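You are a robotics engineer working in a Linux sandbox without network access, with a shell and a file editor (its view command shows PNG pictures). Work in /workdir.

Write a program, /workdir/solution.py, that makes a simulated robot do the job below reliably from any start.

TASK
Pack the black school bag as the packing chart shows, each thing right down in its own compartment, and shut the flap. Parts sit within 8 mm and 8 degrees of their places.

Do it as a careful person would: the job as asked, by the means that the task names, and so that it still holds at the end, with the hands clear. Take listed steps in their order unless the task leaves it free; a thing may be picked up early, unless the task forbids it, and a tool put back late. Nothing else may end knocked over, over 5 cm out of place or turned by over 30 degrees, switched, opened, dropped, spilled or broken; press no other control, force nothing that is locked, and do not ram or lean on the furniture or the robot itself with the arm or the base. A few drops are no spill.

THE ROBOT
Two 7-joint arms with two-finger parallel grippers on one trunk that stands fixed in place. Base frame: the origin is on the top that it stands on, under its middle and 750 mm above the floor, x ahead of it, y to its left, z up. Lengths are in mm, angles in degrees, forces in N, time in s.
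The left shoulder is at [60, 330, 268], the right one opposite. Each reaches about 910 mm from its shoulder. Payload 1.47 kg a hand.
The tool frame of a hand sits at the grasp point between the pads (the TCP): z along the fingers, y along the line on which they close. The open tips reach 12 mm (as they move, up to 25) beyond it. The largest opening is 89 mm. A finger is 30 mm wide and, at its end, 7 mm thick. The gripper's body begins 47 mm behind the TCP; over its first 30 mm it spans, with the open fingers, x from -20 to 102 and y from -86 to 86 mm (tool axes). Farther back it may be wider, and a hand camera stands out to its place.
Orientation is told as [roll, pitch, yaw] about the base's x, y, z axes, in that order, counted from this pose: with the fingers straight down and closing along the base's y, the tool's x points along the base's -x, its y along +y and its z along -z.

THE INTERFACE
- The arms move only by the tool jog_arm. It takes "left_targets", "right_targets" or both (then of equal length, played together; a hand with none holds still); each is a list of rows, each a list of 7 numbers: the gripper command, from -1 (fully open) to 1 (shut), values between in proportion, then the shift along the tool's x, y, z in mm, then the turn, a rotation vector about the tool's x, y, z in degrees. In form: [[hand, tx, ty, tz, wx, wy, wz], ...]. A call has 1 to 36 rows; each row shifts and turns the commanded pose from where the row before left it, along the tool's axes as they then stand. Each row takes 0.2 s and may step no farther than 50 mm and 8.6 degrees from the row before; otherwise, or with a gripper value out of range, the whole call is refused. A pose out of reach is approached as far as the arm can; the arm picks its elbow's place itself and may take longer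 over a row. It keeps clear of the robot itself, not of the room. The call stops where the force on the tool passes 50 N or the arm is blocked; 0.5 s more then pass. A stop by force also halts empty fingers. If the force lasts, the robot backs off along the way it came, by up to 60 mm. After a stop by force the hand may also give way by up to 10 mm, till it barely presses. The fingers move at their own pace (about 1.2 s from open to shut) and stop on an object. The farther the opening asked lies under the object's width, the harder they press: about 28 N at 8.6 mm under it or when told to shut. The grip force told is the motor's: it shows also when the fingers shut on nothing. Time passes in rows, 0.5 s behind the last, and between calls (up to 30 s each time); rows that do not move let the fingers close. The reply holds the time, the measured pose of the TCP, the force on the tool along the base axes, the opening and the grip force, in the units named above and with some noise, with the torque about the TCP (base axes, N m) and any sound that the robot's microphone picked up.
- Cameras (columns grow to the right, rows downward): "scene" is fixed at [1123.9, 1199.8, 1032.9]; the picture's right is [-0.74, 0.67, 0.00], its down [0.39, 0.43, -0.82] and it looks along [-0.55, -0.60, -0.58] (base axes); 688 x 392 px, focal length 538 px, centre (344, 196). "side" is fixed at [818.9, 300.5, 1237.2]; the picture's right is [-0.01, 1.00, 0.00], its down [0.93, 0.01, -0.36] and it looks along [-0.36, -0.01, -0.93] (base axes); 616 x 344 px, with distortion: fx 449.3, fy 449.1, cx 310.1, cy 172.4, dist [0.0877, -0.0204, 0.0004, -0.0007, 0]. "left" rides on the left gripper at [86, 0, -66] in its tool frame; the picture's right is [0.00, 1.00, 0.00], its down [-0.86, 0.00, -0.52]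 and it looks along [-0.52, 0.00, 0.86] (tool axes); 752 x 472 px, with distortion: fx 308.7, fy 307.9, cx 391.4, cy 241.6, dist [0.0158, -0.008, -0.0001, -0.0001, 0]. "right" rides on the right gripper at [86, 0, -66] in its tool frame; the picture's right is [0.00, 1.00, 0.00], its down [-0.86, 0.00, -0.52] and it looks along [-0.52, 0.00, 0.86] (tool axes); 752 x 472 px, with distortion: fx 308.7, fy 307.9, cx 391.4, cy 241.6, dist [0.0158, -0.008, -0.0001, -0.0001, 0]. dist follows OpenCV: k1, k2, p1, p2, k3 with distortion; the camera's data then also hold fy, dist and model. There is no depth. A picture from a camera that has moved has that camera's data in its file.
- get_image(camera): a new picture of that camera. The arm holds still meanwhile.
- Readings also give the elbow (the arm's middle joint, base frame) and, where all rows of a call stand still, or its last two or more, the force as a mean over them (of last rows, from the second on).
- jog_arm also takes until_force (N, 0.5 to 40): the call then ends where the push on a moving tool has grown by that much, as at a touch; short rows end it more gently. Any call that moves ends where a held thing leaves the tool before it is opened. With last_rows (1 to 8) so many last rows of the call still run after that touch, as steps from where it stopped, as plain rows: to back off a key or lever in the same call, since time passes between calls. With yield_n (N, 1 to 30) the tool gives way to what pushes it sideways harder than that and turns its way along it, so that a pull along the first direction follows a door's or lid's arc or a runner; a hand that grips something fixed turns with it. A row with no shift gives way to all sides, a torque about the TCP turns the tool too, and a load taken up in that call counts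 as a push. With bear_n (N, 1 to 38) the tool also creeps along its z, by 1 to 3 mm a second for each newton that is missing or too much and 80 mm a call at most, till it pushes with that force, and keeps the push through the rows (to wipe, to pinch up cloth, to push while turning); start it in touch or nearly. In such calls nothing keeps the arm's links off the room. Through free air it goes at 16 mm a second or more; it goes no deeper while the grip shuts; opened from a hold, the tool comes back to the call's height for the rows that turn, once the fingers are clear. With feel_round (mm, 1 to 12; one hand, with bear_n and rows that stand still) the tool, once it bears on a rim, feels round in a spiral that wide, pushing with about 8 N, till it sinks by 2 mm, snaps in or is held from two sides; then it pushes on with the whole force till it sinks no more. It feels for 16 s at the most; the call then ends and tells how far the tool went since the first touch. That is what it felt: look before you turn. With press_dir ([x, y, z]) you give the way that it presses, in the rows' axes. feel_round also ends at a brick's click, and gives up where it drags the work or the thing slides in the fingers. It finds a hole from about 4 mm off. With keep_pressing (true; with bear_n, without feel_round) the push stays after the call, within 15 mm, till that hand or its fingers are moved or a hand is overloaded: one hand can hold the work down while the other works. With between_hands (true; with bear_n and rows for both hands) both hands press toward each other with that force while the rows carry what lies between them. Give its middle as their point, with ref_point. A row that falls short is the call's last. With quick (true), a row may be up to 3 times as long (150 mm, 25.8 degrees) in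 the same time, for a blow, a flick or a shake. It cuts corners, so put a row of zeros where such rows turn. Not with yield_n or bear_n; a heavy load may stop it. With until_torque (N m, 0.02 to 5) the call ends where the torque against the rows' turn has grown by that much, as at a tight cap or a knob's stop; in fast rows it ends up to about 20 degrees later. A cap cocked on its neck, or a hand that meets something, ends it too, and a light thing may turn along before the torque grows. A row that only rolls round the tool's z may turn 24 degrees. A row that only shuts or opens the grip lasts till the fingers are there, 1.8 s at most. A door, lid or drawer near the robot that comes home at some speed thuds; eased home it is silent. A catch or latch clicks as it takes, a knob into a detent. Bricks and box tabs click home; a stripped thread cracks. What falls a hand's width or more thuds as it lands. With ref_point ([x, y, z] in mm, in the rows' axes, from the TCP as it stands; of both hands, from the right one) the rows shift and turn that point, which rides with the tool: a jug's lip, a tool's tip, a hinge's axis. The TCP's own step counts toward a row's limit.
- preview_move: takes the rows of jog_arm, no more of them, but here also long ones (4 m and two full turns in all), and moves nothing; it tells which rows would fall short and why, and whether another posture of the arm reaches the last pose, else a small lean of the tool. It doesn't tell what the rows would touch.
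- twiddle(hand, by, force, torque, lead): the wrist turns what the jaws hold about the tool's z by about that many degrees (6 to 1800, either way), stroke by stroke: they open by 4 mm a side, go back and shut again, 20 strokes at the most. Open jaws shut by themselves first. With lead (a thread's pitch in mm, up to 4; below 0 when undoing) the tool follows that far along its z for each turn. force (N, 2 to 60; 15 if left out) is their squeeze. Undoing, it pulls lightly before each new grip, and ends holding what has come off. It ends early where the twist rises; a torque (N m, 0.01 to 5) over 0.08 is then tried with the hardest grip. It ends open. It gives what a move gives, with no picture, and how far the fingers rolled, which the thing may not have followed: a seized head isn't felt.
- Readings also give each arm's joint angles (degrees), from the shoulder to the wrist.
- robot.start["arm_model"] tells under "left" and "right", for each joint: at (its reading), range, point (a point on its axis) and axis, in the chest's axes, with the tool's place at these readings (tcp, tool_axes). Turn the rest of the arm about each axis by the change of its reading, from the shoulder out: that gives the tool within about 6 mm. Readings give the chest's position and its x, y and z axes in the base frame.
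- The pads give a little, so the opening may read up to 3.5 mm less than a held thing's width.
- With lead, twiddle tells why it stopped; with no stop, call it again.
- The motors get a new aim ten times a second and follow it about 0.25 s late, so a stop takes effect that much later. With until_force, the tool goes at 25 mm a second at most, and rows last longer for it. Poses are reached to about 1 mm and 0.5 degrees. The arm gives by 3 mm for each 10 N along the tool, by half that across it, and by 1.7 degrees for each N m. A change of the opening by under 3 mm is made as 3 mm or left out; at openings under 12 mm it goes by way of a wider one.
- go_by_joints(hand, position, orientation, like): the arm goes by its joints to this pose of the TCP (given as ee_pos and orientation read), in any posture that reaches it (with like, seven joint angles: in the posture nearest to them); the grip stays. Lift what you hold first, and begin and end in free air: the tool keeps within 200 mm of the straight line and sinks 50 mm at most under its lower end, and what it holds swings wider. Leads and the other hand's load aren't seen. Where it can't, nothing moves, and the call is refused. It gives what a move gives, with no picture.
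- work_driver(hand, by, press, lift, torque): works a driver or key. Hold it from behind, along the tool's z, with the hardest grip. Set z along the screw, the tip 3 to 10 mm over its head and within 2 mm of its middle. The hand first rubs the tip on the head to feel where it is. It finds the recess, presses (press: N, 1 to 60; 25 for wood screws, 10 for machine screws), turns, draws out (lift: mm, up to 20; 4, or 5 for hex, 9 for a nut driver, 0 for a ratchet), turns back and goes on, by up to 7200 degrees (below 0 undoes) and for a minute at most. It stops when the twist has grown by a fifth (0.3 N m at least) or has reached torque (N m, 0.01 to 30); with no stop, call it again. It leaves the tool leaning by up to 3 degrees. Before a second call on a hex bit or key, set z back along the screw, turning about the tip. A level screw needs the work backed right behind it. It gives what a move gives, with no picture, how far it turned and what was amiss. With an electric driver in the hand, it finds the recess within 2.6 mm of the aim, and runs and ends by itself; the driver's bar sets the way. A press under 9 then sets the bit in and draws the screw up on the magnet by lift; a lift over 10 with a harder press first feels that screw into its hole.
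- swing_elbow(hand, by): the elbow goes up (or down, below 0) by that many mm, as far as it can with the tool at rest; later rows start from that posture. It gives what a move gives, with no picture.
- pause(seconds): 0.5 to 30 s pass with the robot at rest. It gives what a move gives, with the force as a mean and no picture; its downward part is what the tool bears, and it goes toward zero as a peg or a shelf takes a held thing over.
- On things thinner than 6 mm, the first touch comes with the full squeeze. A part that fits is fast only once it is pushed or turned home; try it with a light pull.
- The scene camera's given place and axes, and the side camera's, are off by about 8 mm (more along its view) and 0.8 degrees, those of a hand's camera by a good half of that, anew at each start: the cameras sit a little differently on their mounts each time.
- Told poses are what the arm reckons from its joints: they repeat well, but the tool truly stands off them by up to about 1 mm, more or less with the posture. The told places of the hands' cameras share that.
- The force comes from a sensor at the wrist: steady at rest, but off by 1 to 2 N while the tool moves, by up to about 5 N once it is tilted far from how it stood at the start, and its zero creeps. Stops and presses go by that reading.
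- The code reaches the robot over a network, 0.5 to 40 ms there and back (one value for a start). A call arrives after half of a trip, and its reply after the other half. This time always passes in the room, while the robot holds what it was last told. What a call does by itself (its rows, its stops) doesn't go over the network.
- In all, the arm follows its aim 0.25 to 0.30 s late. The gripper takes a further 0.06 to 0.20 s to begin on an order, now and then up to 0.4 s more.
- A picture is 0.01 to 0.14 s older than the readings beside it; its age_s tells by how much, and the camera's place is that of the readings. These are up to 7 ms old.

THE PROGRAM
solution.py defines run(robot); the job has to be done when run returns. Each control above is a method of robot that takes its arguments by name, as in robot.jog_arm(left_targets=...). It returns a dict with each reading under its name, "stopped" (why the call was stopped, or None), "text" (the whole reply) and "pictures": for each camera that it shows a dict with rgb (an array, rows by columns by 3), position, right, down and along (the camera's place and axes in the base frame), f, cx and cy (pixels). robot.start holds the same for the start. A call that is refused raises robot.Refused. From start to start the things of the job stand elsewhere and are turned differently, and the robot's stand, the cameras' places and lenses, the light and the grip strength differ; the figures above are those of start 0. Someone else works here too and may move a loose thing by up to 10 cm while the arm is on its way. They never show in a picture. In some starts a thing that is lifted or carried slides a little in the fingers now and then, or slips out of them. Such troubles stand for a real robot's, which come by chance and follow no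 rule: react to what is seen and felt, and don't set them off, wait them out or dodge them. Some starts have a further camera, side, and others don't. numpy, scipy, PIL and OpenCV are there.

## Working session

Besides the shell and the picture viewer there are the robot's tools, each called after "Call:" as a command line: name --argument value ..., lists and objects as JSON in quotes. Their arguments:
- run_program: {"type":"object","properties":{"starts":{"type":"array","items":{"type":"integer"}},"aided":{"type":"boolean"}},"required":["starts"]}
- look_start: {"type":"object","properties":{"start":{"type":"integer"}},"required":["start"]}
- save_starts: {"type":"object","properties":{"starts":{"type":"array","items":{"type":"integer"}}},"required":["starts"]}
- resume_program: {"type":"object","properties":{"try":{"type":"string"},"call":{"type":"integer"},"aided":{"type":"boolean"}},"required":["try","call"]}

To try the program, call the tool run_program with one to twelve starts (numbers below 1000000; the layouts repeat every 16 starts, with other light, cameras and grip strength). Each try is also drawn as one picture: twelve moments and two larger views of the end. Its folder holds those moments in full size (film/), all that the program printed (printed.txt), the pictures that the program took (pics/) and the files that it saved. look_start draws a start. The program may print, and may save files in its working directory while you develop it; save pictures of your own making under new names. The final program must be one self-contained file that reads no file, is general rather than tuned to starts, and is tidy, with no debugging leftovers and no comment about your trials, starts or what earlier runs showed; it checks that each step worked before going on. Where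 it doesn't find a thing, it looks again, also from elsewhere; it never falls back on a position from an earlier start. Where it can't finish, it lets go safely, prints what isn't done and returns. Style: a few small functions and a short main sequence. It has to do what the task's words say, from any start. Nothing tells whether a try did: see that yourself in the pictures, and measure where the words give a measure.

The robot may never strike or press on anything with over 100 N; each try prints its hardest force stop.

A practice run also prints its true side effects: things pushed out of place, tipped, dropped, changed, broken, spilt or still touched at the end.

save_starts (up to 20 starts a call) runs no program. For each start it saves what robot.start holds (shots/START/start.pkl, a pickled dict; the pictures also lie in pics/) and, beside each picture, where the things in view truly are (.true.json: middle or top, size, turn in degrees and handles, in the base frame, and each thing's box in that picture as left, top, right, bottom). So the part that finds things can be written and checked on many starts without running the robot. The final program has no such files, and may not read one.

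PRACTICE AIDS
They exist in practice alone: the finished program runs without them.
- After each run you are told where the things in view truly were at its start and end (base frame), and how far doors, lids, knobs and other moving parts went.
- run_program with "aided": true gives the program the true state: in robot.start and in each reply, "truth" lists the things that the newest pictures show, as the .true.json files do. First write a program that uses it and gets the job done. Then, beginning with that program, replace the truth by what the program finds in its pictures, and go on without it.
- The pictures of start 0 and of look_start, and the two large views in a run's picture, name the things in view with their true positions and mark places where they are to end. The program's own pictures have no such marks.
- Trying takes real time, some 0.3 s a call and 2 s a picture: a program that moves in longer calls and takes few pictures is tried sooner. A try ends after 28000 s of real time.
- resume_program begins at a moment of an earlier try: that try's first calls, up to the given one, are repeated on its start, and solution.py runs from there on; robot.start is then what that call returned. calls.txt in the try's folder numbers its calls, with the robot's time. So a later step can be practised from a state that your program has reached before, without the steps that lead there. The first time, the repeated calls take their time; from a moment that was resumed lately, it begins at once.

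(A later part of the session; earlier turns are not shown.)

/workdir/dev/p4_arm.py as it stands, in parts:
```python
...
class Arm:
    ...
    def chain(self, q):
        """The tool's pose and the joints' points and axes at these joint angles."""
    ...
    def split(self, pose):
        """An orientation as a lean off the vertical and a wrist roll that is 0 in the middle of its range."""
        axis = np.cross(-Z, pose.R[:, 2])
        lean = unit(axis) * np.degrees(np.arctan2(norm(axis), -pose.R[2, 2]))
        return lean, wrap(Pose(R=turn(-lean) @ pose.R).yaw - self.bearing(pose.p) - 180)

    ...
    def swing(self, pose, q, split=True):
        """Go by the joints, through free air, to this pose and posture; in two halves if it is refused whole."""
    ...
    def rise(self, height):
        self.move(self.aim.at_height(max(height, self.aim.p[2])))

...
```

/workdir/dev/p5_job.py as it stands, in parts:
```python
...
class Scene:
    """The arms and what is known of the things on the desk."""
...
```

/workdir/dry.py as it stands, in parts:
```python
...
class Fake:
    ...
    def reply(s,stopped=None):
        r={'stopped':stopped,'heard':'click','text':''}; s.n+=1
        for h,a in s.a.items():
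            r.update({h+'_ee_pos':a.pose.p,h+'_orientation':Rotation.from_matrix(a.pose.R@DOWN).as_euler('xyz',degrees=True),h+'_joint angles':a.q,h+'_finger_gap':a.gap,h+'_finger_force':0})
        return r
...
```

```bash
cd /workdir; cat > dev/e5.py <<'E'

def run(robot):
    import json
    sc = Scene(robot); arm = sc.left; out = []
    sc.right.rise(400); arm.rise(420)
    def go(j1, j2):
        for j4 in range(110, 20, -5):
            q = np.array([j1, j2, 0, j4, 0, max(0, 180 - j4 - j2 - 30), 0.]); p = arm.chain(q)[0]
            if p.p[2] > 430: break
        ok = arm.swing(p, q)
        T = {t['name']: t for t in robot.get_image(camera='scene').get('truth', [])}
        le = [l for l in arm.reply['text'].split('\n') if 'leant' in l]
        out.append(dict(q=arm.q.tolist(), ok=bool(ok), leant=le, bag=T.get('school bag'), flap=T.get('school bag flap')))
        return le
    for j1 in (-20, -45, 10, -32, 35):
        for j2 in (0, 14, 22, 28, 34, 40, 46, 52):
            if go(j1, j2): break
        go(j1, 0)
    for j1, j2 in product((-40, 0, 30, 60), (-25, -45, -60)): go(j1, j2)
    json.dump(out, open('lean.json', 'w'))
E
cat dev/p1_geo.py dev/p2_models.py dev/p3_vision.py dev/p4_arm.py dev/p5_job.py dev/e5.py > solution.py
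```

```text
(no output)
```

Call:
run_program --starts '[4,5]' --aided true

```text
start 4: the program ran to its end; ended at 49 s after 66 calls; force stops 0; side effects: none; picture: runs/011_start4/film.png
truly, at the start (base frame, mm): school bag middle [306.0, 202.0, 87.0], turned 78.0 degrees; frosted document case middle [274.0, -124.0, 89.0], turned 85.0 degrees; white magazine middle [322.0, -128.0, 86.0], turned 85.0 degrees; beige reading book middle [370.0, -132.0, 83.0], turned 85.0 degrees; green exercise book middle [418.0, -136.0, 80.0], turned 85.0 degrees; red dictionary middle [360.0, 500.0, 54.0], turned 90.0 degrees; small pencil tin middle [465.0, -139.0, 88.0], turned 85.0 degrees; small teal flask middle [295.0, 573.0, 82.0], turned 90.0 degrees; flowered pencil case middle [440.0, 509.0, 20.0], turned 180.0 degrees; school bag flap middle [171.0, 231.0, 240.0], turned to 150.0 degrees (shut 0.0, open 150.0); book rack middle [370.0, -132.0, 28.0], turned 85.0 degrees
truly, at the end (base frame, mm): school bag middle [345.0, 207.0, 87.0], turned 69.0 degrees; frosted document case middle [274.0, -124.0, 89.0], turned 85.0 degrees; white magazine middle [322.0, -128.0, 86.0], turned 85.0 degrees; beige reading book middle [370.0, -132.0, 83.0], turned 85.0 degrees; green exercise book middle [418.0, -136.0, 80.0], turned 85.0 degrees; red dictionary middle [360.0, 500.0, 54.0], turned 90.0 degrees; small pencil tin middle [465.0, -139.0, 88.0], turned 85.0 degrees; small teal flask middle [295.0, 573.0, 82.0], turned 90.0 degrees; flowered pencil case middle [440.0, 509.0, 20.0], turned 180.0 degrees; school bag flap middle [216.0, 257.0, 240.0], turned to 150.0 degrees (shut 0.0, open 150.0); book rack middle [370.0, -132.0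, 28.0], turned 85.0 degrees
truly, parts that move: school bag flap turns from 0 (shut) to 150 (open) degrees: 150 at the start, 147.1 to 150 on the way, 150 at the end

start 5: the program ran to its end; ended at 59 s after 74 calls; force stops 0; side effects: none; picture: runs/011_start5/film.png
truly, at the start (base frame, mm): school bag middle [338.0, 192.0, 87.0], turned 102.0 degrees; frosted document case middle [283.0, -139.0, 89.0], turned 89.0 degrees; white magazine middle [331.0, -139.0, 86.0], turned 89.0 degrees; beige reading book middle [379.0, -139.0, 83.0], turned 89.0 degrees; green exercise book middle [427.0, -140.0, 80.0], turned 89.0 degrees; red dictionary middle [359.0, 487.0, 54.0], turned 89.0 degrees; small pencil tin middle [475.0, -140.0, 88.0], turned 89.0 degrees; small teal flask middle [295.0, 562.0, 82.0], turned 89.0 degrees; flowered pencil case middle [439.0, 495.0, 20.0], turned 179.0 degrees; school bag flap middle [203.0, 164.0, 240.0], turned to 150.0 degrees (shut 0.0, open 150.0); school things tray middle [374.0, 502.0, 6.0], turned 89.0 degrees; book rack middle [379.0, -139.0, 28.0], turned 89.0 degrees
truly, at the end (base frame, mm): school bag middle [352.0, 208.0, 87.0], turned 92.0 degrees; frosted document case middle [283.0, -139.0, 89.0], turned 89.0 degrees; white magazine middle [331.0, -139.0, 86.0], turned 89.0 degrees; beige reading book middle [379.0, -139.0, 83.0], turned 89.0 degrees; green exercise book middle [427.0, -140.0, 80.0], turned 89.0 degrees; red dictionary middle [359.0, 487.0, 54.0], turned 89.0 degrees; small pencil tin middle [475.0, -140.0, 88.0], turned 89.0 degrees; small teal flask middle [295.0, 562.0, 82.0], turned 89.0 degrees; flowered pencil case middle [439.0, 495.0,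 20.0], turned 179.0 degrees; school bag flap middle [214.0, 204.0, 240.0], turned to 150.0 degrees (shut 0.0, open 150.0)
truly, parts that move: school bag flap turns from 0 (shut) to 150 (open) degrees: 150 at the start, 147.3 to 150 on the way, 150 at the end
```

```bash
cd /workdir && ls && ls dev runs && cat mk.sh && cat dev/p1_geo.py dev/p2_models.py
```

```text
ba.py
d1.py
d2.py
dev
dev_010
dry.py
ev.py
ev1.py
ev2.py
mk.sh
mont.py
pics
runs
shapefit.py
shots
solution.py
start0
tl.py
tri.py
v
vt.py
dev:
arm_old.py
base.py
dbg.py
e1.py
e2.py
e3.py
e4.py
e5.py
p1_geo.py
p2_models.py
p3_vision.py
p4_arm.py
p5_job.py

runs:
003_start2
004_start0
005_start0
006_start0
007_start0
008_start10
009_start0
010_start1
010_start3
010_start4
010_start5
010_start6
010_start7
011_start4
011_start5
cd /workdir; cat dev/p1_geo.py dev/p2_models.py dev/p3_vision.py dev/p4_arm.py dev/p5_job.py dev/dbg.py > solution.py; python -c "import ast;ast.parse(open('solution.py').read())"
"""Packs the school bag as its chart shows and shuts the flap.

Things are found by fitting models of their edges to the pictures of the hand cameras.
Lengths are in mm and angles in degrees. A thing's own x is its thickness, toward the front.
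"""
from itertools import product

import cv2
import numpy as np
from numpy.linalg import norm
from scipy.spatial.transform import Rotation

X, Y, Z = np.eye(3)
DOWN = np.diag([-1.0, 1.0, -1.0])       # the tool's axes at orientation zero
FULL_GAP = 89.0


class Trouble(Exception):
    """A step did not work."""


# ---------------------------------------------------------------- geometry

def unit(v):
    return v / (norm(v, axis=-1, keepdims=True) + 1e-12)


def turn(degrees):
    """The rotation matrix of a rotation vector."""
    return cv2.Rodrigues(np.radians(np.asarray(degrees, float)))[0]


def turn_of(R):
    return Rotation.from_matrix(R).as_rotvec(degrees=True)


def wrap(angle):
    return (angle + 180.0) % 360.0 - 180.0


def grid(*spans):
    """All combinations of values, each axis given as (reach either way, spacing) or 0."""
    axes = [np.arange(-(s[0] // s[1]), s[0] // s[1] + 1) * s[1] if s else [0.0] for s in spans]
    return np.stack(np.meshgrid(*axes, indexing="ij"), -1).reshape(-1, len(spans)).astype(np.float32)


def twice(R):
    """The rotation as it acts on six-vectors of shift and turn."""
    return np.kron(np.eye(2), R)


def give(*spreads, axes=np.eye(3)):
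    """The information matrix of a pose that may shift and turn by so much along these axes."""
    return twice(axes) @ np.diag(np.array(spreads, float) ** -2) @ twice(axes).T


class Pose:
    """A rigid placement; `a @ b` chains poses or maps points."""

    def __init__(self, p=(0, 0, 0), R=np.eye(3)):
        self.p, self.R = np.array(p, float), np.array(R, float)

    def __matmul__(self, other):
        if isinstance(other, Pose):
            return Pose(self @ other.p, self.R @ other.R)
        return np.asarray(other, float) @ self.R.T + self.p

    def inv(self):
        return Pose(-self.R.T @ self.p, self.R.T)

    def shifted(self, by):
        return Pose(self.p + by, self.R)

    def raised(self, by):
        return self.shifted(Z * by)

    def at_height(self, z):
        return self.raised(z - self.p[2])

    def nudged(self, step):
        """Shifted and turned along its own axes by a six-vector."""
        return self @ Pose(step[:3], turn(step[3:]))

    def moved(self, step):
        """Shifted and turned along the base's axes by a six-vector."""
        return Pose(self.p + step[:3], turn(step[3:]) @ self.R)

    def step_to(self, other):
        rel = self.inv() @ other
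        return np.r_[rel.p, turn_of(rel.R)]

    def near(self, other, distance, angle):
        step = self.step_to(other)
        return norm(step[:3]) < distance and norm(step[3:]) < angle

    @property
    def yaw(self):
        return np.degrees(np.arctan2(-self.R[0, 1], self.R[1, 1]))


def hand_pose(p, yaw, lean=0.0):
    """Fingers down at this yaw; lean tips the camera toward looking straight down."""
    return Pose(p, turn(Z * yaw) @ turn(Y * lean) @ DOWN)


def solids(pose, boxes, radius=0.0):
    """Boxes (low and high corner) as rows of centre, three axes, half size and a padding radius."""
    boxes = np.array(boxes, float).reshape(-1, 2, 3)
    return np.c_[pose @ boxes.mean(1), np.tile(pose.R.T.ravel(), (len(boxes), 1)),
                 abs(boxes[:, 1] - boxes[:, 0]) / 2, radius * np.ones(len(boxes))]


def balls(centres, radii):
    return solids(Pose(), np.stack([centres, centres], 1), np.array(radii))


def clearance(a, b):
    """A lower bound of the least distance between two sets of solids."""
    apart = a[:, None, :3] - b[:, :3]
    axes_a, axes_b = a[:, 3:12].reshape(-1, 3, 3), b[:, 3:12].reshape(-1, 3, 3)
    local = np.einsum("ijk,jak->ija", apart, axes_b)
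    outside = local - np.clip(local, -b[:, 12:15], b[:, 12:15])
    rough = norm(outside, axis=2) - (norm(a[:, 12:15], axis=1) + a[:, 15])[:, None] - b[:, 15]
    i, j = np.nonzero(rough < 60)
    if not len(i):
        return 60.0
    A, B = axes_a[i], axes_b[j]
    ways = unit(np.concatenate([A, B, np.cross(A[:, :, None], B[:, None]).reshape(-1, 9, 3), outside[i, j, None] @ B], 1))
    gaps = (abs(ways @ apart[i, j, :, None]) - abs(ways @ A.swapaxes(1, 2)) @ a[i, 12:15, None]
            - abs(ways @ B.swapaxes(1, 2)) @ b[j, 12:15, None])[..., 0]
    return min(60.0, (gaps.max(1) - a[i, 15] - b[j, 15]).min())


def hidden(eye, points, blockers):
    """Which points lie behind one of these solids."""
    axes, half = blockers[:, 3:12].reshape(-1, 3, 3), blockers[:, 12:15] + blockers[:, 15:]
    origin = np.einsum("jak,jk->ja", axes, eye - blockers[:, :3])
    rays = ((points - eye) @ axes.reshape(-1, 3).T).reshape(len(points), len(axes), 3) + 1e-9
    enter, leave = (-half * np.sign(rays) - origin) / rays, (half * np.sign(rays) - origin) / rays
    enter, leave = enter.max(2), leave.min(2)
    return ((enter < leave) & (enter > 0) & (enter < 1)).any(1)


# ---------------------------------------------------------------- models of the things

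BLACK = [(-0.04, 0.1, light) for light in (-0.9, -1.5, -2.1, -2.7)]


def edge(a, b, face, other_face, rounding=0.0, shade=0.0):
    """Samples along an edge; shade tells whether `face` is lighter (1) or darker (-1) than what lies past it."""
    a, b = np.array(a, float), np.array(b, float)
    count = max(1, int(norm(b - a) / 5))
    points = a + np.outer(np.arange(count) + 0.5, b - a) / count
    return np.c_[points, np.tile(np.r_[unit(b - a), face, other_face, rounding, shade], (count, 1))]


def box_edges(low, high, rounding=0.0, only=None, shade=0.0):
    """The edges of a box; `only` lists the pairs of faces whose edges are wanted."""
    middle, half = (np.array(high) + low) / 2, (np.array(high) - low) / 2 - rounding
    pairs = only or [(s * a, t * b) for a, b in ((Z, X), (Z, Y), (X, Y)) for s, t in product((1, -1), repeat=2)]
    ends = [(middle + (a + b) * half, np.cross(a, b) * half) for a, b in pairs]
    return np.vstack([edge(at - along, at + along, a, b, rounding, shade) for (at, along), (a, b) in zip(ends, pairs)])


def tube_edges(radius, low, high, rounding):
    """The sides and rims of a cylinder round z."""
    rows = [edge(Z * (low + rounding), Z * (high - rounding), a, b, radius) for a, b in product((X, -X), (Y, -Y))]
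    for angle, (z, cap) in product(range(0, 360, 12), ((low + rounding, -Z), (high - rounding, Z))):
        out, along, _ = turn(Z * angle).T
        at = out * (radius - rounding) + Z * z
        rows.append(edge(at - along, at + along, cap, out, rounding))
    return np.vstack(rows)


class Thing:
    """A rigid model: its edges, the boxes round it, the boxes that hide its own far edges, its colours and its pose.

    A colour is log(red / green), log(blue / green) and log(brightness), all against those of the desk.
    """
    pose = None

    def __init__(self, name, edges, boxes, colours, inset=0.5):
        self.name, self.edges, self.boxes = name, np.vstack(edges), np.sort(np.array(boxes, float), axis=1)
        self.core, self.colours = self.boxes + [[inset], [-inset]], np.array(colours, np.float32)

    def solids(self, padding=0.0):
        return solids(self.pose, self.boxes, padding)


class Item(Thing):
    """One of the things to pack; place is the middle of its compartment's floor in the bag."""
    freedom = give(5, 5, 2, 0.5, 0.5, 3)

    def __init__(self, name, size, place, colours, rounding=0.0):
        self.size = np.array(size, float)
        half = self.size / 2
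        super().__init__(name, [box_edges(-half, half, rounding)], [(-half, half)], colours, 0.5 + 0.3 * rounding)
        self.place = Pose(place).raised(half[2])
        self.width, self.round = self.size[0], False
        ways = np.eye(3), np.array([-Z, -X, Y]).T, np.array([X, -Z, Y]).T
        self.rests = [Pose(Z * (5 + abs(R[2]) @ half), R) for R in ways]
        self.inside = grid(*[(1, 0.5)] * 3) * (half - 3)

    @property
    def top(self):
        return self.pose.p[2] + abs(self.pose.R[2]) @ self.size / 2

    def marks(self, R):
        """Points that show in its colours from above, when it is turned by R."""
        points = self.inside @ R.T
        return points[points[:, 2] > points[:, 2].max() - 1]


def make_flask():
    flask = Item("teal flask", (55, 55, 156), (-25, 119.3, 6), [(-0.62, 0.03, -0.55)])
    flask.edges = np.vstack([tube_edges(27.3, -78, 42.5, 3.5), tube_edges(20.7, 48.7, 77.6, 2.7)])
    flask.core = np.array([((-19, -19, -77), (19, 19, 42)), ((-14, -14, 42), (14, 14, 76))])
    flask.inside = flask.inside * (0.7, 0.7, 0.55) - Z * 30
    flask.rests[2] = Pose(R=turn(Z * 180)) @ flask.rests[1]
    flask.width, flask.round = 41.5, True
    return flask


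def make_document_case():
    case = Item("document case", (18, 228, 162), (-44, -32.8, 6), [(-0.03, 0.16, 0.15)], 2)
    paper = np.array([5, 105, 73.5])
    case.edges = np.vstack([case.edges, box_edges(-paper, paper)])
    case.core = np.array([(0.5 - paper, paper - 0.5), ((-7, -30, 75), (7, 30, 79))])
    return case


def make_items():
    """The things in the order in which they are packed: the low ones first."""
    flowers = [(0.24, -0.2, 0), (0.54, 0.14, -0.1), (-0.29, -0.23, -0.15), (-0.15, 0.27, 0), (0.11, -0.55, 0)]
    return [Item("red dictionary", (32, 140, 100), (56, -78, 40), [(0.92, -0.05, -0.75)]),
            Item("flowered pencil case", (32, 54, 158), (30, 119.3, 6), flowers, 7),
            make_flask(),
            Item("pencil tin", (24, 82, 160), (56.3, 41.3, 6), [(-0.22, 0.53, -0.8)], 4),
            Item("green exercise book", (7, 226, 144), (22.5, -32.8, 6), [(-0.55, -0.38, -0.35)]),
            Item("beige reading book", (17, 226, 150), (0.5, -32.8, 6), [(0.06, -0.18, 0)]),
            Item("white magazine", (7, 226, 156), (-21.5, -32.8, 6), [(-0.02, 0.08, 0.35)]),
            make_document_case()]


class Bag(Thing):
    """The bag without its flap: x to its front, the origin under its middle. It stands, or lies back on its open flap."""
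    freedom = give(20, 20, 0.01, 0.01, 0.01, 5)
    rests = Pose(), Pose(Z * 59.4, turn(-Y * 64))

    def __init__(self):
        back, front, right, left = (Z, -X), (Z, X), (Z, -Y), (Z, Y)
        dividers = [((x - 3.1, -150, 0), (x + 3.1, 84.5, top), [back, front, right])
                    for x, top in ((-30, 124), (-13, 119), (14, 114), (31, 109))]
        dividers += [((-55, 84.5, 0), (78, 88.7, 115), [right, left]),
                     ((4.9, 88.7, 0), (11.1, 150, 110), [back, front, left]),
                     ((49, 88.7, 0), (78, 150, 100), [back, left]),
                     ((34, -6, 0), (78, -1.8, 105), [right, left]),
                     ((34, -1.8, 0), (41.4, 84.5, 105), [front]),
                     ((71.2, -1.8, 0), (78, 84.5, 105), [back]),
                     ((34, -150, 0), (78, -6, 40.3), [right])]
        edges = [box_edges(low, high, only=sides, shade=1) for low, high, sides in dividers]
        walls = [((-59, -150, 0), (-55, 150, 174)), ((78, -150, 0), (82, 150, 117))]
        for side in (Y, -Y):
            walls.append((side * 150 - X * 59, side * 154 + (82, 0, 172)))
            edges += [edge(side * 154 + (-54, 0, 173), side * 154 + (76, 0, 173), *faces, 1.5, 1)
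                      for faces in ((Z, -side), (-side, -Z))]
            edges += [edge(side * 154 - X * 55, side * 154 + X * 78, side, -Z, shade=-1)]
        pocket = ((82, -115, 20), (94.5, 115, 90))
        super().__init__("school bag", edges, walls + [d[:2] for d in dividers] + [pocket], BLACK)

    def marks(self, R):
        """Points that show black, those of the open flap among them, when it is turned by R."""
        section = [(76, 10), (76, 110), (76, 165), (10, 165), (-55, 165), (-55, 10), (-120, 213), (-180, 250), (-150, 312)]
        return np.array([(x, y, z) for x, z in section for y in (-148, -138, 0, 138, 148)]) @ R.T


class Flap(Thing):
    """The bag's flap, the origin on its hinge; shut, it runs along x and its lip hangs down in front."""

    def __init__(self, bag):
        panel, lip = ((0, -155, -1.5), (147, 155, 1.5)), ((143.5, -155, -80), (147, 155, 0))
        edges = [box_edges(*panel, only=list(product((Z, -Z), (Y, -Y))), shade=-1),
                 box_edges(*lip, only=list(product((X, -X), (Y, -Y))), shade=-1)]
        super().__init__("flap", edges, [panel, lip], BLACK)
        self.bag, self.angle = bag, 150.0

    @property
    def pose(self):
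        return self.bag.pose and self.bag.pose @ Pose((-59, 0, 177), turn(-Y * self.angle))


def tip_reach(gap):
    """How far the finger tips reach beyond the TCP at this opening."""
    return np.sqrt(55.0 ** 2 - (gap / 2 - 9) ** 2) - 30.0


def hand_boxes(gap):
    tip, inner = tip_reach(gap), gap / 2
    fingers = [((-15, s * inner, tip - end), (15, s * (inner + thick), tip - begin))
               for s in (1, -1) for begin, end, thick in ((0, 8, 7), (8, 45, 13), (42, tip + 80, max(42, 60 - inner)))]
    return fingers + [((-20, -52, -80), (20, 52, -55)), ((-38, -52, -160), (38, 52, -68)), ((38, -30, -115), (102, 30, -47))]


# The desk top, the wall, the post between the arms and the corner where the chart stands.
ROOM = np.vstack([solids(Pose(), [((-240, -400, -40), (560, 1400, 0)), ((-300, -1000, 0), (-240, 1400, 1200))]),
                  solids(Pose((30, 10, 0), turn(-14 * Y)), ((-45, -45, 0), (45, 45, 900))),
                  solids(Pose((215, 440, 0), turn(-26 * Y)), ((-150, 0, 0), (0, 500, 322)))])

# Where the bag and its flap may be, as long as it has not been seen.
UNSEEN = solids(Pose(), ((170, -400, 0), (560, 800, 330)))
```

```bash
cd /workdir && cat dev/p3_vision.py
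```

```text
# ---------------------------------------------------------------- fitting models to pictures

POSTURE_SLACK = give(0.3, 0.3, 0.3, 0.07, 0.07, 0.07)


class Mount:
    """How a camera sits off its told place, and how sure that is."""

    def __init__(self):
        self.step = np.zeros(6)
        self.information = give(6, 6, 6, 0.6, 0.6, 0.6)


class View:
    """A picture with its camera, and the parts of the robot that may hide things in it."""

    def __init__(self, picture, mount, blockers):
        axes = np.array([picture["right"], picture["down"], picture["along"]]).T
        self.told = Pose(picture["position"], Rotation.from_matrix(axes).as_matrix())
        self.mount, self.slack, self.blockers = mount, np.zeros(6), blockers
        self.focus = np.array([picture["f"], picture.get("fy", picture["f"])])
        self.centre = np.array([picture["cx"], picture["cy"]]) - 0.5
        self.bend = picture.get("dist", [0, 0])[:2]
        self.rgb = picture["rgb"].astype(np.float32)
        tone = cv2.GaussianBlur(100 * (self.rgb / np.percentile(self.rgb, 80)) ** np.float32(0.7), (0, 0), 0.6).astype(np.float32)
        colour = np.log(cv2.GaussianBlur(self.rgb, (0, 0), 0.7) + 6) @ np.float32([[1, 0, 1 / 3], [-1, -1, 1 / 3], [0, 1, 1 / 3]])
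        self.colour = colour - np.median(colour[colour[..., 2] > np.median(colour[..., 2])], 0)
        self.slopes = [cv2.Sobel(tone, cv2.CV_32F, *way, scale=1 / 8) for way in ((1, 0), (0, 1))]

    @property
    def pose(self):
        return self.told.nudged(self.mount.step + self.slack)

    def pixels(self, local):
        """Where points of the camera's frame show, and which of them are in the picture."""
        flat = local[..., :2] / np.maximum(local[..., 2:], 1)
        r2 = np.minimum((flat ** 2).sum(-1, keepdims=True), 3)
        at = flat * (1 + self.bend[0] * r2 + self.bend[1] * r2 ** 2) * self.focus + self.centre
        return at, (local[..., 2] > 25) & (at > 3).all(-1) & (at < np.array(self.rgb.shape[1::-1]) - 4).all(-1)


def likeness(colour, thing):
    """How well each of these colours suits the thing, from 0 to 1."""
    spreads = np.outer(0.035 + 0.2 * norm(thing.colours[:, :2], axis=1), (1, 1, 0)) + (0, 0, 0.45)
    return np.exp(-0.5 * np.min([(((colour - c) / s) ** 2).sum(-1) for c, s in zip(thing.colours, spreads)], 0))


def sample(image, at):
    at = at.astype(np.float32)
    return cv2.remap(image, at[..., 0], at[..., 1], cv2.INTER_LINEAR, borderMode=cv2.BORDER_REPLICATE)


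class Outline:
    """The visible edge samples of a thing in one view, and the contrast found across each."""

    def __init__(self, view, thing, others, reach):
        point, along, face, other, (rounding, shade) = (*np.split(thing.edges[:, :12], 4, 1), thing.edges[:, 12:].T)
        camera = view.pose
        relative = camera.inv() @ thing.pose
        sight = unit(relative.inv().p - point)
        facing, other_facing = (face * sight).sum(1), (other * sight).sum(1)
        crease = (facing > 0) & (other_facing > 0)
        out = unit(face * abs(other_facing)[:, None] + other * abs(facing)[:, None])
        point = point + out * rounding[:, None]
        local = relative @ point
        at, seen = view.pixels(local)
        seen &= (facing * other_facing < 0) | crease & (rounding == 0) & ((np.minimum(facing, other_facing) > 0.06) | (shade > 0))
        blockers = np.vstack([view.blockers, solids(thing.pose, thing.core)]
                             + [o.solids(1.0) for o in others if o is not thing and o.pose is not None])
        seen[seen] = ~hidden(camera.p, thing.pose @ point[seen], blockers)
        local, point, at, shade = local[seen], point[seen], at[seen], shade[seen]
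        plane = np.cross(local, along[seen] @ relative.R.T)
        outward = np.where(facing[seen, None] > 0, other[seen], out[seen]) @ relative.R.T
        plane *= np.sign((plane * outward).sum(1, keepdims=True)) / (norm(plane[:, :2], axis=1, keepdims=True) + 1e-9)
        pull = plane * view.focus[0] / local[:, 2:]
        self.by_camera = -np.c_[pull, np.radians(np.cross(local, pull))]
        self.by_thing = np.c_[pull, np.radians(np.cross(local - relative.p, pull))] @ twice(camera.R).T
        self.view, self.thing, self.at, self.across, self.index = view, thing, at, plane[:, :2], np.flatnonzero(seen)
        self.offsets = np.arange(-reach, reach + 0.1, 0.5)
        self.contrast = self.favour = np.zeros((0, len(self.offsets)))
        if len(at):
            line = at[:, None] + self.offsets[:, None] * self.across[:, None]
            self.contrast = self.profiles(line, shade)
            within, beyond = (likeness(sample(view.colour, line + k * self.across[:, None]), thing) for k in (-2, 2))
            self.favour = np.where((crease[seen] | (shade > 0))[:, None], 1, (1 + within - beyond) / 2)

    def profiles(self, line, shade):
        aside = self.across[:, None, ::-1] * (1.7, -1.7)
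        slope = sum(sample(image, line + k * aside) * self.across[:, axis, None, None]
                    for axis, image in enumerate(self.view.slopes) for k in (-1, 0, 1)) / 3
        return np.where(shade[:, None] == 0, norm(slope, axis=2) / 3 ** 0.5, -shade[:, None] * slope.mean(2)).clip(0)

    def peaks(self):
        """How surely each place across each sample is the crest of an edge, from 0 to 1."""
        c = self.contrast
        crest = np.pad((c[:, 1:-1] > c[:, :-2]) & (c[:, 1:-1] >= c[:, 2:]), ((0, 0), (1, 1)))
        return crest * c ** 2 / (c ** 2 + 1.2 ** 2)

    def misses(self, spread):
        """For each sample the way to its likeliest edge, in pixels, and the trust in that."""
        peaks, rows = self.peaks(), np.arange(len(self.at))
        best = (peaks * self.favour * self.contrast ** 0.5 * np.exp(-0.5 * (self.offsets / spread) ** 2)).argmax(1).clip(1, len(self.offsets) - 2)
        before, top, after = (self.contrast[rows, best + k] for k in (-1, 0, 1))
        fine = (0.5 * (after - before) / np.maximum(2 * top - before - after, 1e-6)).clip(-0.5, 0.5)
        return self.offsets[best] + 0.5 * fine, peaks[rows, best]

    def votes(self, shifts, spread):
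        """How well the edges are met when the samples shift as given, one column for each trial."""
        peaks = self.peaks() * self.favour
        table = np.zeros_like(peaks, np.float32)
        for k in range(-int(4 * spread), int(4 * spread) + 1):
            table = np.maximum(table, np.roll(peaks, k, 1) * np.exp(-0.125 * (k / spread) ** 2))
        table[:, [0, -1]] = 0
        column = (2 * shifts + (table.shape[1] / 2)).astype(np.int32).clip(0, table.shape[1] - 1)
        return np.take_along_axis(table, column, 1).sum(0)


def sweep(views, thing, others, steps, axes=np.eye(3), spread=1.5):
    """Move the thing by the one of these small steps, along these axes, that meets the most edges."""
    total, steps = np.zeros(len(steps)), (steps @ twice(axes).T).astype(np.float32)
    for view in views:
        outline = Outline(view, thing, others, 40)
        total += outline.votes(outline.by_thing.astype(np.float32) @ steps.T, spread)
    thing.pose = thing.pose.moved(steps[((total + 1) * (1 - 0.004 * norm(steps, axis=1))).argmax()])


def line_up(view, thing, others):
    """Find roughly how far an uncalibrated camera is off, by the edges of one thing."""
    steps = grid((30, 2.5), (30, 2.5), (16, 4), 0, 0, (3, 1))
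    outline = Outline(view, thing, others, 40)
    view.slack = view.slack + steps[outline.votes(outline.by_camera.astype(np.float32) @ steps.T, 1.5).argmax()]


def fit(views, freedoms, others, spreads=(3, 2, 1.5, 1, 1), calibrate=False):
    """Adjust the poses of things, given with their freedom, and the cameras till the edges agree."""
    things, mounts = list(freedoms), list({view.mount: 0 for view in views})
    slot = {key: np.arange(6) + 6 * i for i, key in enumerate(things + views + mounts)}
    begun = {thing: thing.pose for thing in things} | {mount: mount.step for mount in mounts}
    prior = np.zeros((6 * len(slot),) * 2)
    for key, at in slot.items():
        prior[np.ix_(at, at)] = key.information if key in mounts else freedoms.get(key, POSTURE_SLACK)
    for spread in spreads:
        outlines = [Outline(view, thing, others, 2 * spread + 1) for view in views for thing in things]
        miss, trust = map(np.concatenate, zip(*[outline.misses(spread) for outline in outlines]))
        J, row = np.zeros((len(miss), len(prior))), 0
        for outline in outlines:
            block, row = J[row:row + len(outline.at)], row + len(outline.at)
            block[:, slot[outline.thing]] = outline.by_thing
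            block[:, slot[outline.view]] = block[:, slot[outline.view.mount]] = outline.by_camera
        state = np.concatenate([twice(begun[thing].R) @ begun[thing].step_to(thing.pose) for thing in things] + [view.slack for view in views]
                               + [mount.step - begun[mount] for mount in mounts])
        step = np.zeros(len(prior))
        for _ in range(4):
            weight = 0.5 * trust / (1 + ((miss - J @ step) / (0.6 * spread)) ** 2) ** 2
            information = prior + J.T @ (J * weight[:, None])
            step = np.linalg.solve(information, J.T @ (weight * miss) - prior @ state)
        for thing in things:
            thing.pose = thing.pose.moved(step[slot[thing]])
        for view in views:
            view.slack = view.slack + step[slot[view]]
        for mount in mounts:
            mount.step = mount.step + step[slot[mount]]
    for mount in mounts:
        if calibrate:
            mount.information = np.linalg.inv(np.linalg.inv(information)[np.ix_(slot[mount], slot[mount])])
        else:
            for view in views:
                view.slack = view.slack + (mount.step - begun[mount]) * (view.mount is mount)
            mount.step = begun[mount]


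def support(views, thing, others):
    """The share of the thing's visible edges that the pictures bear out."""
    found = [Outline(view, thing, others, 3).misses(1.0) for view in views]
    miss, trust = map(np.concatenate, zip(*found))
    return (trust * (abs(miss) < 1.0)).sum() / (len(miss) + 10)



def follow(views, thing, others, steps, freedom, axes=np.eye(3)):
    """Fit the thing where it is thought to be, or one of these steps away if that is clearly better; gives the support."""
    expected, results = thing.pose, []
    for handicap in (0, 0.1):
        thing.pose = expected
        if handicap:
            sweep(views, thing, others, steps, axes)
        fit(views, {thing: freedom}, others)
        results.append((support(views, thing, others) - handicap, thing.pose))
    thing.pose = max(results, key=lambda result: result[0])[1]
    return support(views, thing, others)


def coverage(views, maps, points):
    """How well the pictures show a thing's colours at each set of points."""
    shown = [view.pixels(view.pose.inv() @ points) for view in views]
    return np.mean([np.where(seen, sample(likely, at), 0.3).mean(1) for likely, (at, seen) in zip(maps, shown)], 0)


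def guesses(views, maps, thing, rest):
    """The few best places on the desk, by colour, for the thing when it rests that way."""
    spots = grid((160, 5), (560, 5), 0) + (390, 200, rest.p[2])
    widened = [cv2.dilate(likely, np.ones((9, 9))) for likely in maps]
    spots = spots[coverage(views, widened, spots[:, None] + Z * thing.marks(rest.R)[:, 2].mean()) > 0.5]
    if not len(spots):
        return
    turns = [turn(Z * yaw) @ rest.R for yaw in range(-88, 90, 4)]
    scores = np.array([coverage(views, maps, spots[:, None] + thing.marks(R)) for R in turns])
    for _ in range(3):
        way, spot = np.unravel_index(scores.argmax(), scores.shape)
        yield scores[way, spot], Pose(spots[spot], turns[way])
        scores[:, norm(spots - spots[spot], axis=1) < 25] = 0


def recognise(views, thing, others):
    """Search the pictures for the thing by its colours and edges; tells whether it was found."""
    known, maps = thing.pose, [likeness(view.colour, thing).astype(np.float32) for view in views]
    ranked = sorted((guess for rest in thing.rests for guess in guesses(views, maps, thing, rest)), key=lambda guess: -guess[0])
    best, merit = None, 0.3
    for handicap, pose in [(1.0, known)] * bool(known) + [(0.9, pose) for score, pose in ranked[:6] if score > 0.4]:
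        thing.pose = pose
        sweep(views, thing, others, grid((24, 3), (24, 3), 0, 0, 0, (9, 1.5)), spread=2.5)
        sweep(views, thing, others, grid((6, 1.5), (6, 1.5), 0, 0, 0, (3, 1)))
        fit(views, {thing: thing.freedom}, others)
        colours = coverage(views, maps, thing.pose.p + thing.marks(thing.pose.R)[None])[0]
        score = handicap * support(views, thing, others) * colours ** 0.5
        if score > merit:
            best, merit = thing.pose, score
    thing.pose, thing.merit = best or known, merit
    return best is not None
```

```bash
cd /workdir && cat dev/p4_arm.py
```

```text
# ---------------------------------------------------------------- the arms

CAMERA = Pose((86, 0, -66), turn(Y * -31.0) @ turn(Z * 90.0))      # in the tool's frame


def viewpoint(target, azimuth, elevation, distance):
    """The hand pose whose camera sees the target from that side, clear of the fingers."""
    eye = target + distance * turn(Z * azimuth) @ turn(-Y * elevation) @ X
    hand = hand_pose((0, 0, 0), azimuth + 180, elevation - 70)
    return hand.shifted(eye - hand @ CAMERA.p)


class Arm:
    """One arm: its readings, a model of its joints, and its moves."""

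    def __init__(self, robot, side):
        self.robot, self.side, self.mount = robot, side, Mount()
        model = robot.start["arm_model"][side]
        chest = Pose(robot.start["chest position"], np.array(robot.start["chest axes"]).T)
        self.q0, self.limits = np.array(model["at"]), np.array(model["range"]) + (5, -5)
        self.limits[3] = 25, 166
        self.points, self.axes = chest @ model["point"], unit(np.array(model["axis"]) @ chest.R.T)
        self.sense = np.sign(self.axes[0, 2])
        self.read(robot.start)
        self.tool0 = self.aim = self.pose
        self.command, self.post = -1.0, None

    def read(self, reply):
        position, angles, self.q, self.gap, self.squeeze = (
            np.array(reply[f"{self.side}_{name}"]) for name in ("ee_pos", "orientation", "joint angles", "finger_gap", "finger_force"))
        self.pose = Pose(position, Rotation.from_euler("xyz", angles, degrees=True).as_matrix() @ DOWN)
        self.reply = reply

    def chain(self, q):
        """The tool's pose and the joints' points and axes at these joint angles."""
        turns = Rotation.from_rotvec(self.axes * (q - self.q0)[:, None], degrees=True).as_matrix()
        R, p, points, axes = np.eye(3), np.zeros(3), [], []
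        for point, axis, rotation in zip(self.points, self.axes, turns):
            points.append(R @ point + p)
            axes.append(R @ axis)
            R = R @ rotation
            p = points[-1] - R @ point
        return Pose(p, R) @ self.tool0, np.array(points), np.array(axes)

    def links(self, q):
        """Balls that fill the arm from its shoulder to its wrist."""
        _, points, axes = self.chain(q)
        shoulder, elbow, wrist, flange = points[[0, 3, 4, 6]]
        bulge, up = self.sense * axes[1:3]
        upper = ((0, 60, 74), (0, 110, 76), (0, 150, 66), (75, 0, 48), (75, 45, 48), (60, 90, 48), (0, 215, 52), (0, 260, 48))
        centres = [shoulder + b * bulge + u * up for b, u, _ in upper]
        centres += [elbow + side * axes[3] for side in (-60, 0, 60)] + list(np.linspace(elbow, wrist, 7)[1:])
        centres += [wrist + side * axes[5] for side in (-45, 45)] + list(np.linspace(wrist, flange, 3)[1:])
        return balls(centres, [ball[2] for ball in upper] + [48] * (len(centres) - len(upper)))

    def hand(self):
        return solids(self.pose, hand_boxes(self.gap))

    def solve(self, q, pose, rounds, free=np.ones(7)):
        """Joint angles near q that reach the pose, changed by least squares as the arm itself does; else None."""
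        for _ in range(rounds):
            tool, points, axes = self.chain(q)
            miss = np.r_[pose.p - tool.p, 4 * np.degrees(cv2.Rodrigues(pose.R @ tool.R.T)[0][:, 0])]
            if norm(miss) < 1:
                return q
            J = np.r_[np.radians(np.cross(axes, tool.p - points).T), 4 * axes.T] * free
            step = J.T @ np.linalg.solve(J @ J.T + 0.02 * np.eye(6), miss)
            q = np.clip(q + step * min(1, 25 / abs(step).max()), *self.limits.T)
        return None

    def bearing(self, p):
        return np.degrees(np.arctan2(*(p - self.points[0])[1::-1]))

    def split(self, pose):
        """An orientation as a lean off the vertical and a wrist roll that is 0 in the middle of its range."""
        axis = np.cross(-Z, pose.R[:, 2])
        lean = unit(axis) * np.degrees(np.arctan2(norm(axis), -pose.R[2, 2]))
        return lean, wrap(Pose(R=turn(-lean) @ pose.R).yaw - self.bearing(pose.p) - 180)

    def postures(self, pose):
        """Elbow-up postures that reach the pose, for a range of angles of the first joint."""
        straight = self.sense * self.bearing(pose.p - 247 * pose.R[:, 2])
        for twist in (0, 25, -25, 50, 75, -50, 100):
            first = np.array([straight + twist, -10, -twist, 110, 0, 80, -self.sense * self.split(pose)[1]])
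            q = self.solve(first, pose, 25, np.arange(7) > 0)
            if q is not None:
                yield q

    def path(self, start, goals, step=35.0, spin=7.0):
        """Poses along straight lines through the goals, the wrist rolling the way that its range allows."""
        poses = []
        for a, b in zip([start, *goals], goals):
            (lean_a, roll_a), (lean_b, roll_b) = self.split(a), self.split(b)
            if a.near(b, np.inf, 30):
                roll_b = roll_a + wrap(roll_b - roll_a)
            begin, end = np.r_[a.p, lean_a, roll_a + self.bearing(a.p)], np.r_[b.p, lean_b, roll_b + self.bearing(b.p)]
            count = int(max(norm((end - begin)[:3]) / step, norm((end - begin)[3:]) / spin)) + 1
            poses += [Pose(v[:3], turn(v[3:6]) @ turn(Z * (v[6] + 180)) @ DOWN) for v in np.linspace(begin, end, count + 1)[1:]]
        return poses

    def room(self, q, obstacles):
        """The room round the links; the shoulder, which is always near the flap, needs less of it."""
        links = self.links(q)
        return min(5 * clearance(links[:3], obstacles), clearance(links[3:], obstacles))

    def room_along(self, q, poses, obstacles):
        """The least room that the links have on the way through these poses; negative if it is out of reach."""
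        room = 60.0
        for pose in poses:
            q = self.solve(q, pose, 6)
            if q is None or room < 0:
                return -100.0
            room = min(room, self.room(q, obstacles), 5 + 2 * abs(q[:, None] - self.limits).min())
        return room

    def room_swinging(self, start, end, obstacles):
        """The least room that the arm and the open hand have between two postures; a tight start is allowed for."""
        between = np.linspace(start, end, 2 + int(abs(end - start).max() / 8))
        rooms = [min(self.room(q, obstacles), clearance(solids(self.chain(q)[0], hand_boxes(FULL_GAP)), obstacles)) for q in between]
        return min(rooms[-1], min(rooms) + max(0, 6 - rooms[0]))

    def lifted(self, q):
        """A posture like q with the hand held high, as a way round what stands on the desk."""
        pose = self.chain(q)[0]
        high = self.solve(q, pose.at_height(max(480, pose.p[2])), 25)
        return q if high is None else high

    def rows(self, poses):
        return [[self.command] + a.step_to(b).tolist() for a, b in zip([self.aim] + poses, poses)]

    def settle(self, reply, goal):
        self.read(reply)
        reached = not reply["stopped"] and self.pose.near(goal, 6, 3)
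        self.aim = goal if reached else self.pose
        return reached

    def move(self, *goals, step=35.0, spin=7.0, **options):
        """Go straight through the goals; tells whether the last one was reached."""
        poses = self.path(self.aim, goals, step, spin)
        for i in range(0, len(poses), 36):
            part = poses[i:i + 36]
            if not self.settle(self.robot.jog_arm(**{f"{self.side}_targets": self.rows(part)}, **options), part[-1]):
                return False
        return True

    def feel(self, goal, step=5.0, force=5.0):
        """Go slowly to the goal; tells whether it was reached without a touch."""
        return self.move(goal, step=step, spin=2.0, until_force=force)

    def swing(self, pose, q, split=True):
        """Go by the joints, through free air, to this pose and posture; in two halves if it is refused whole."""
        angles = Rotation.from_matrix(pose.R @ DOWN).as_euler("xyz", degrees=True)
        try:
            reply = self.robot.go_by_joints(hand=self.side, position=pose.p.tolist(), orientation=angles.tolist(), like=q.tolist())
        except self.robot.Refused:
            half = (self.q + q) / 2
            return split and self.swing(self.chain(half)[0], half, False) and self.swing(pose, q, False)
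        return self.settle(reply, pose)

    def rise(self, height):
        self.move(self.aim.at_height(max(height, self.aim.p[2])))

    def open_to(self, gap):
        self.command = float(np.clip(1 - 2 * gap / FULL_GAP, -1, 1))
        self.read(self.robot.jog_arm(**{f"{self.side}_targets": [[self.command, 0, 0, 0, 0, 0, 0]]}))
```

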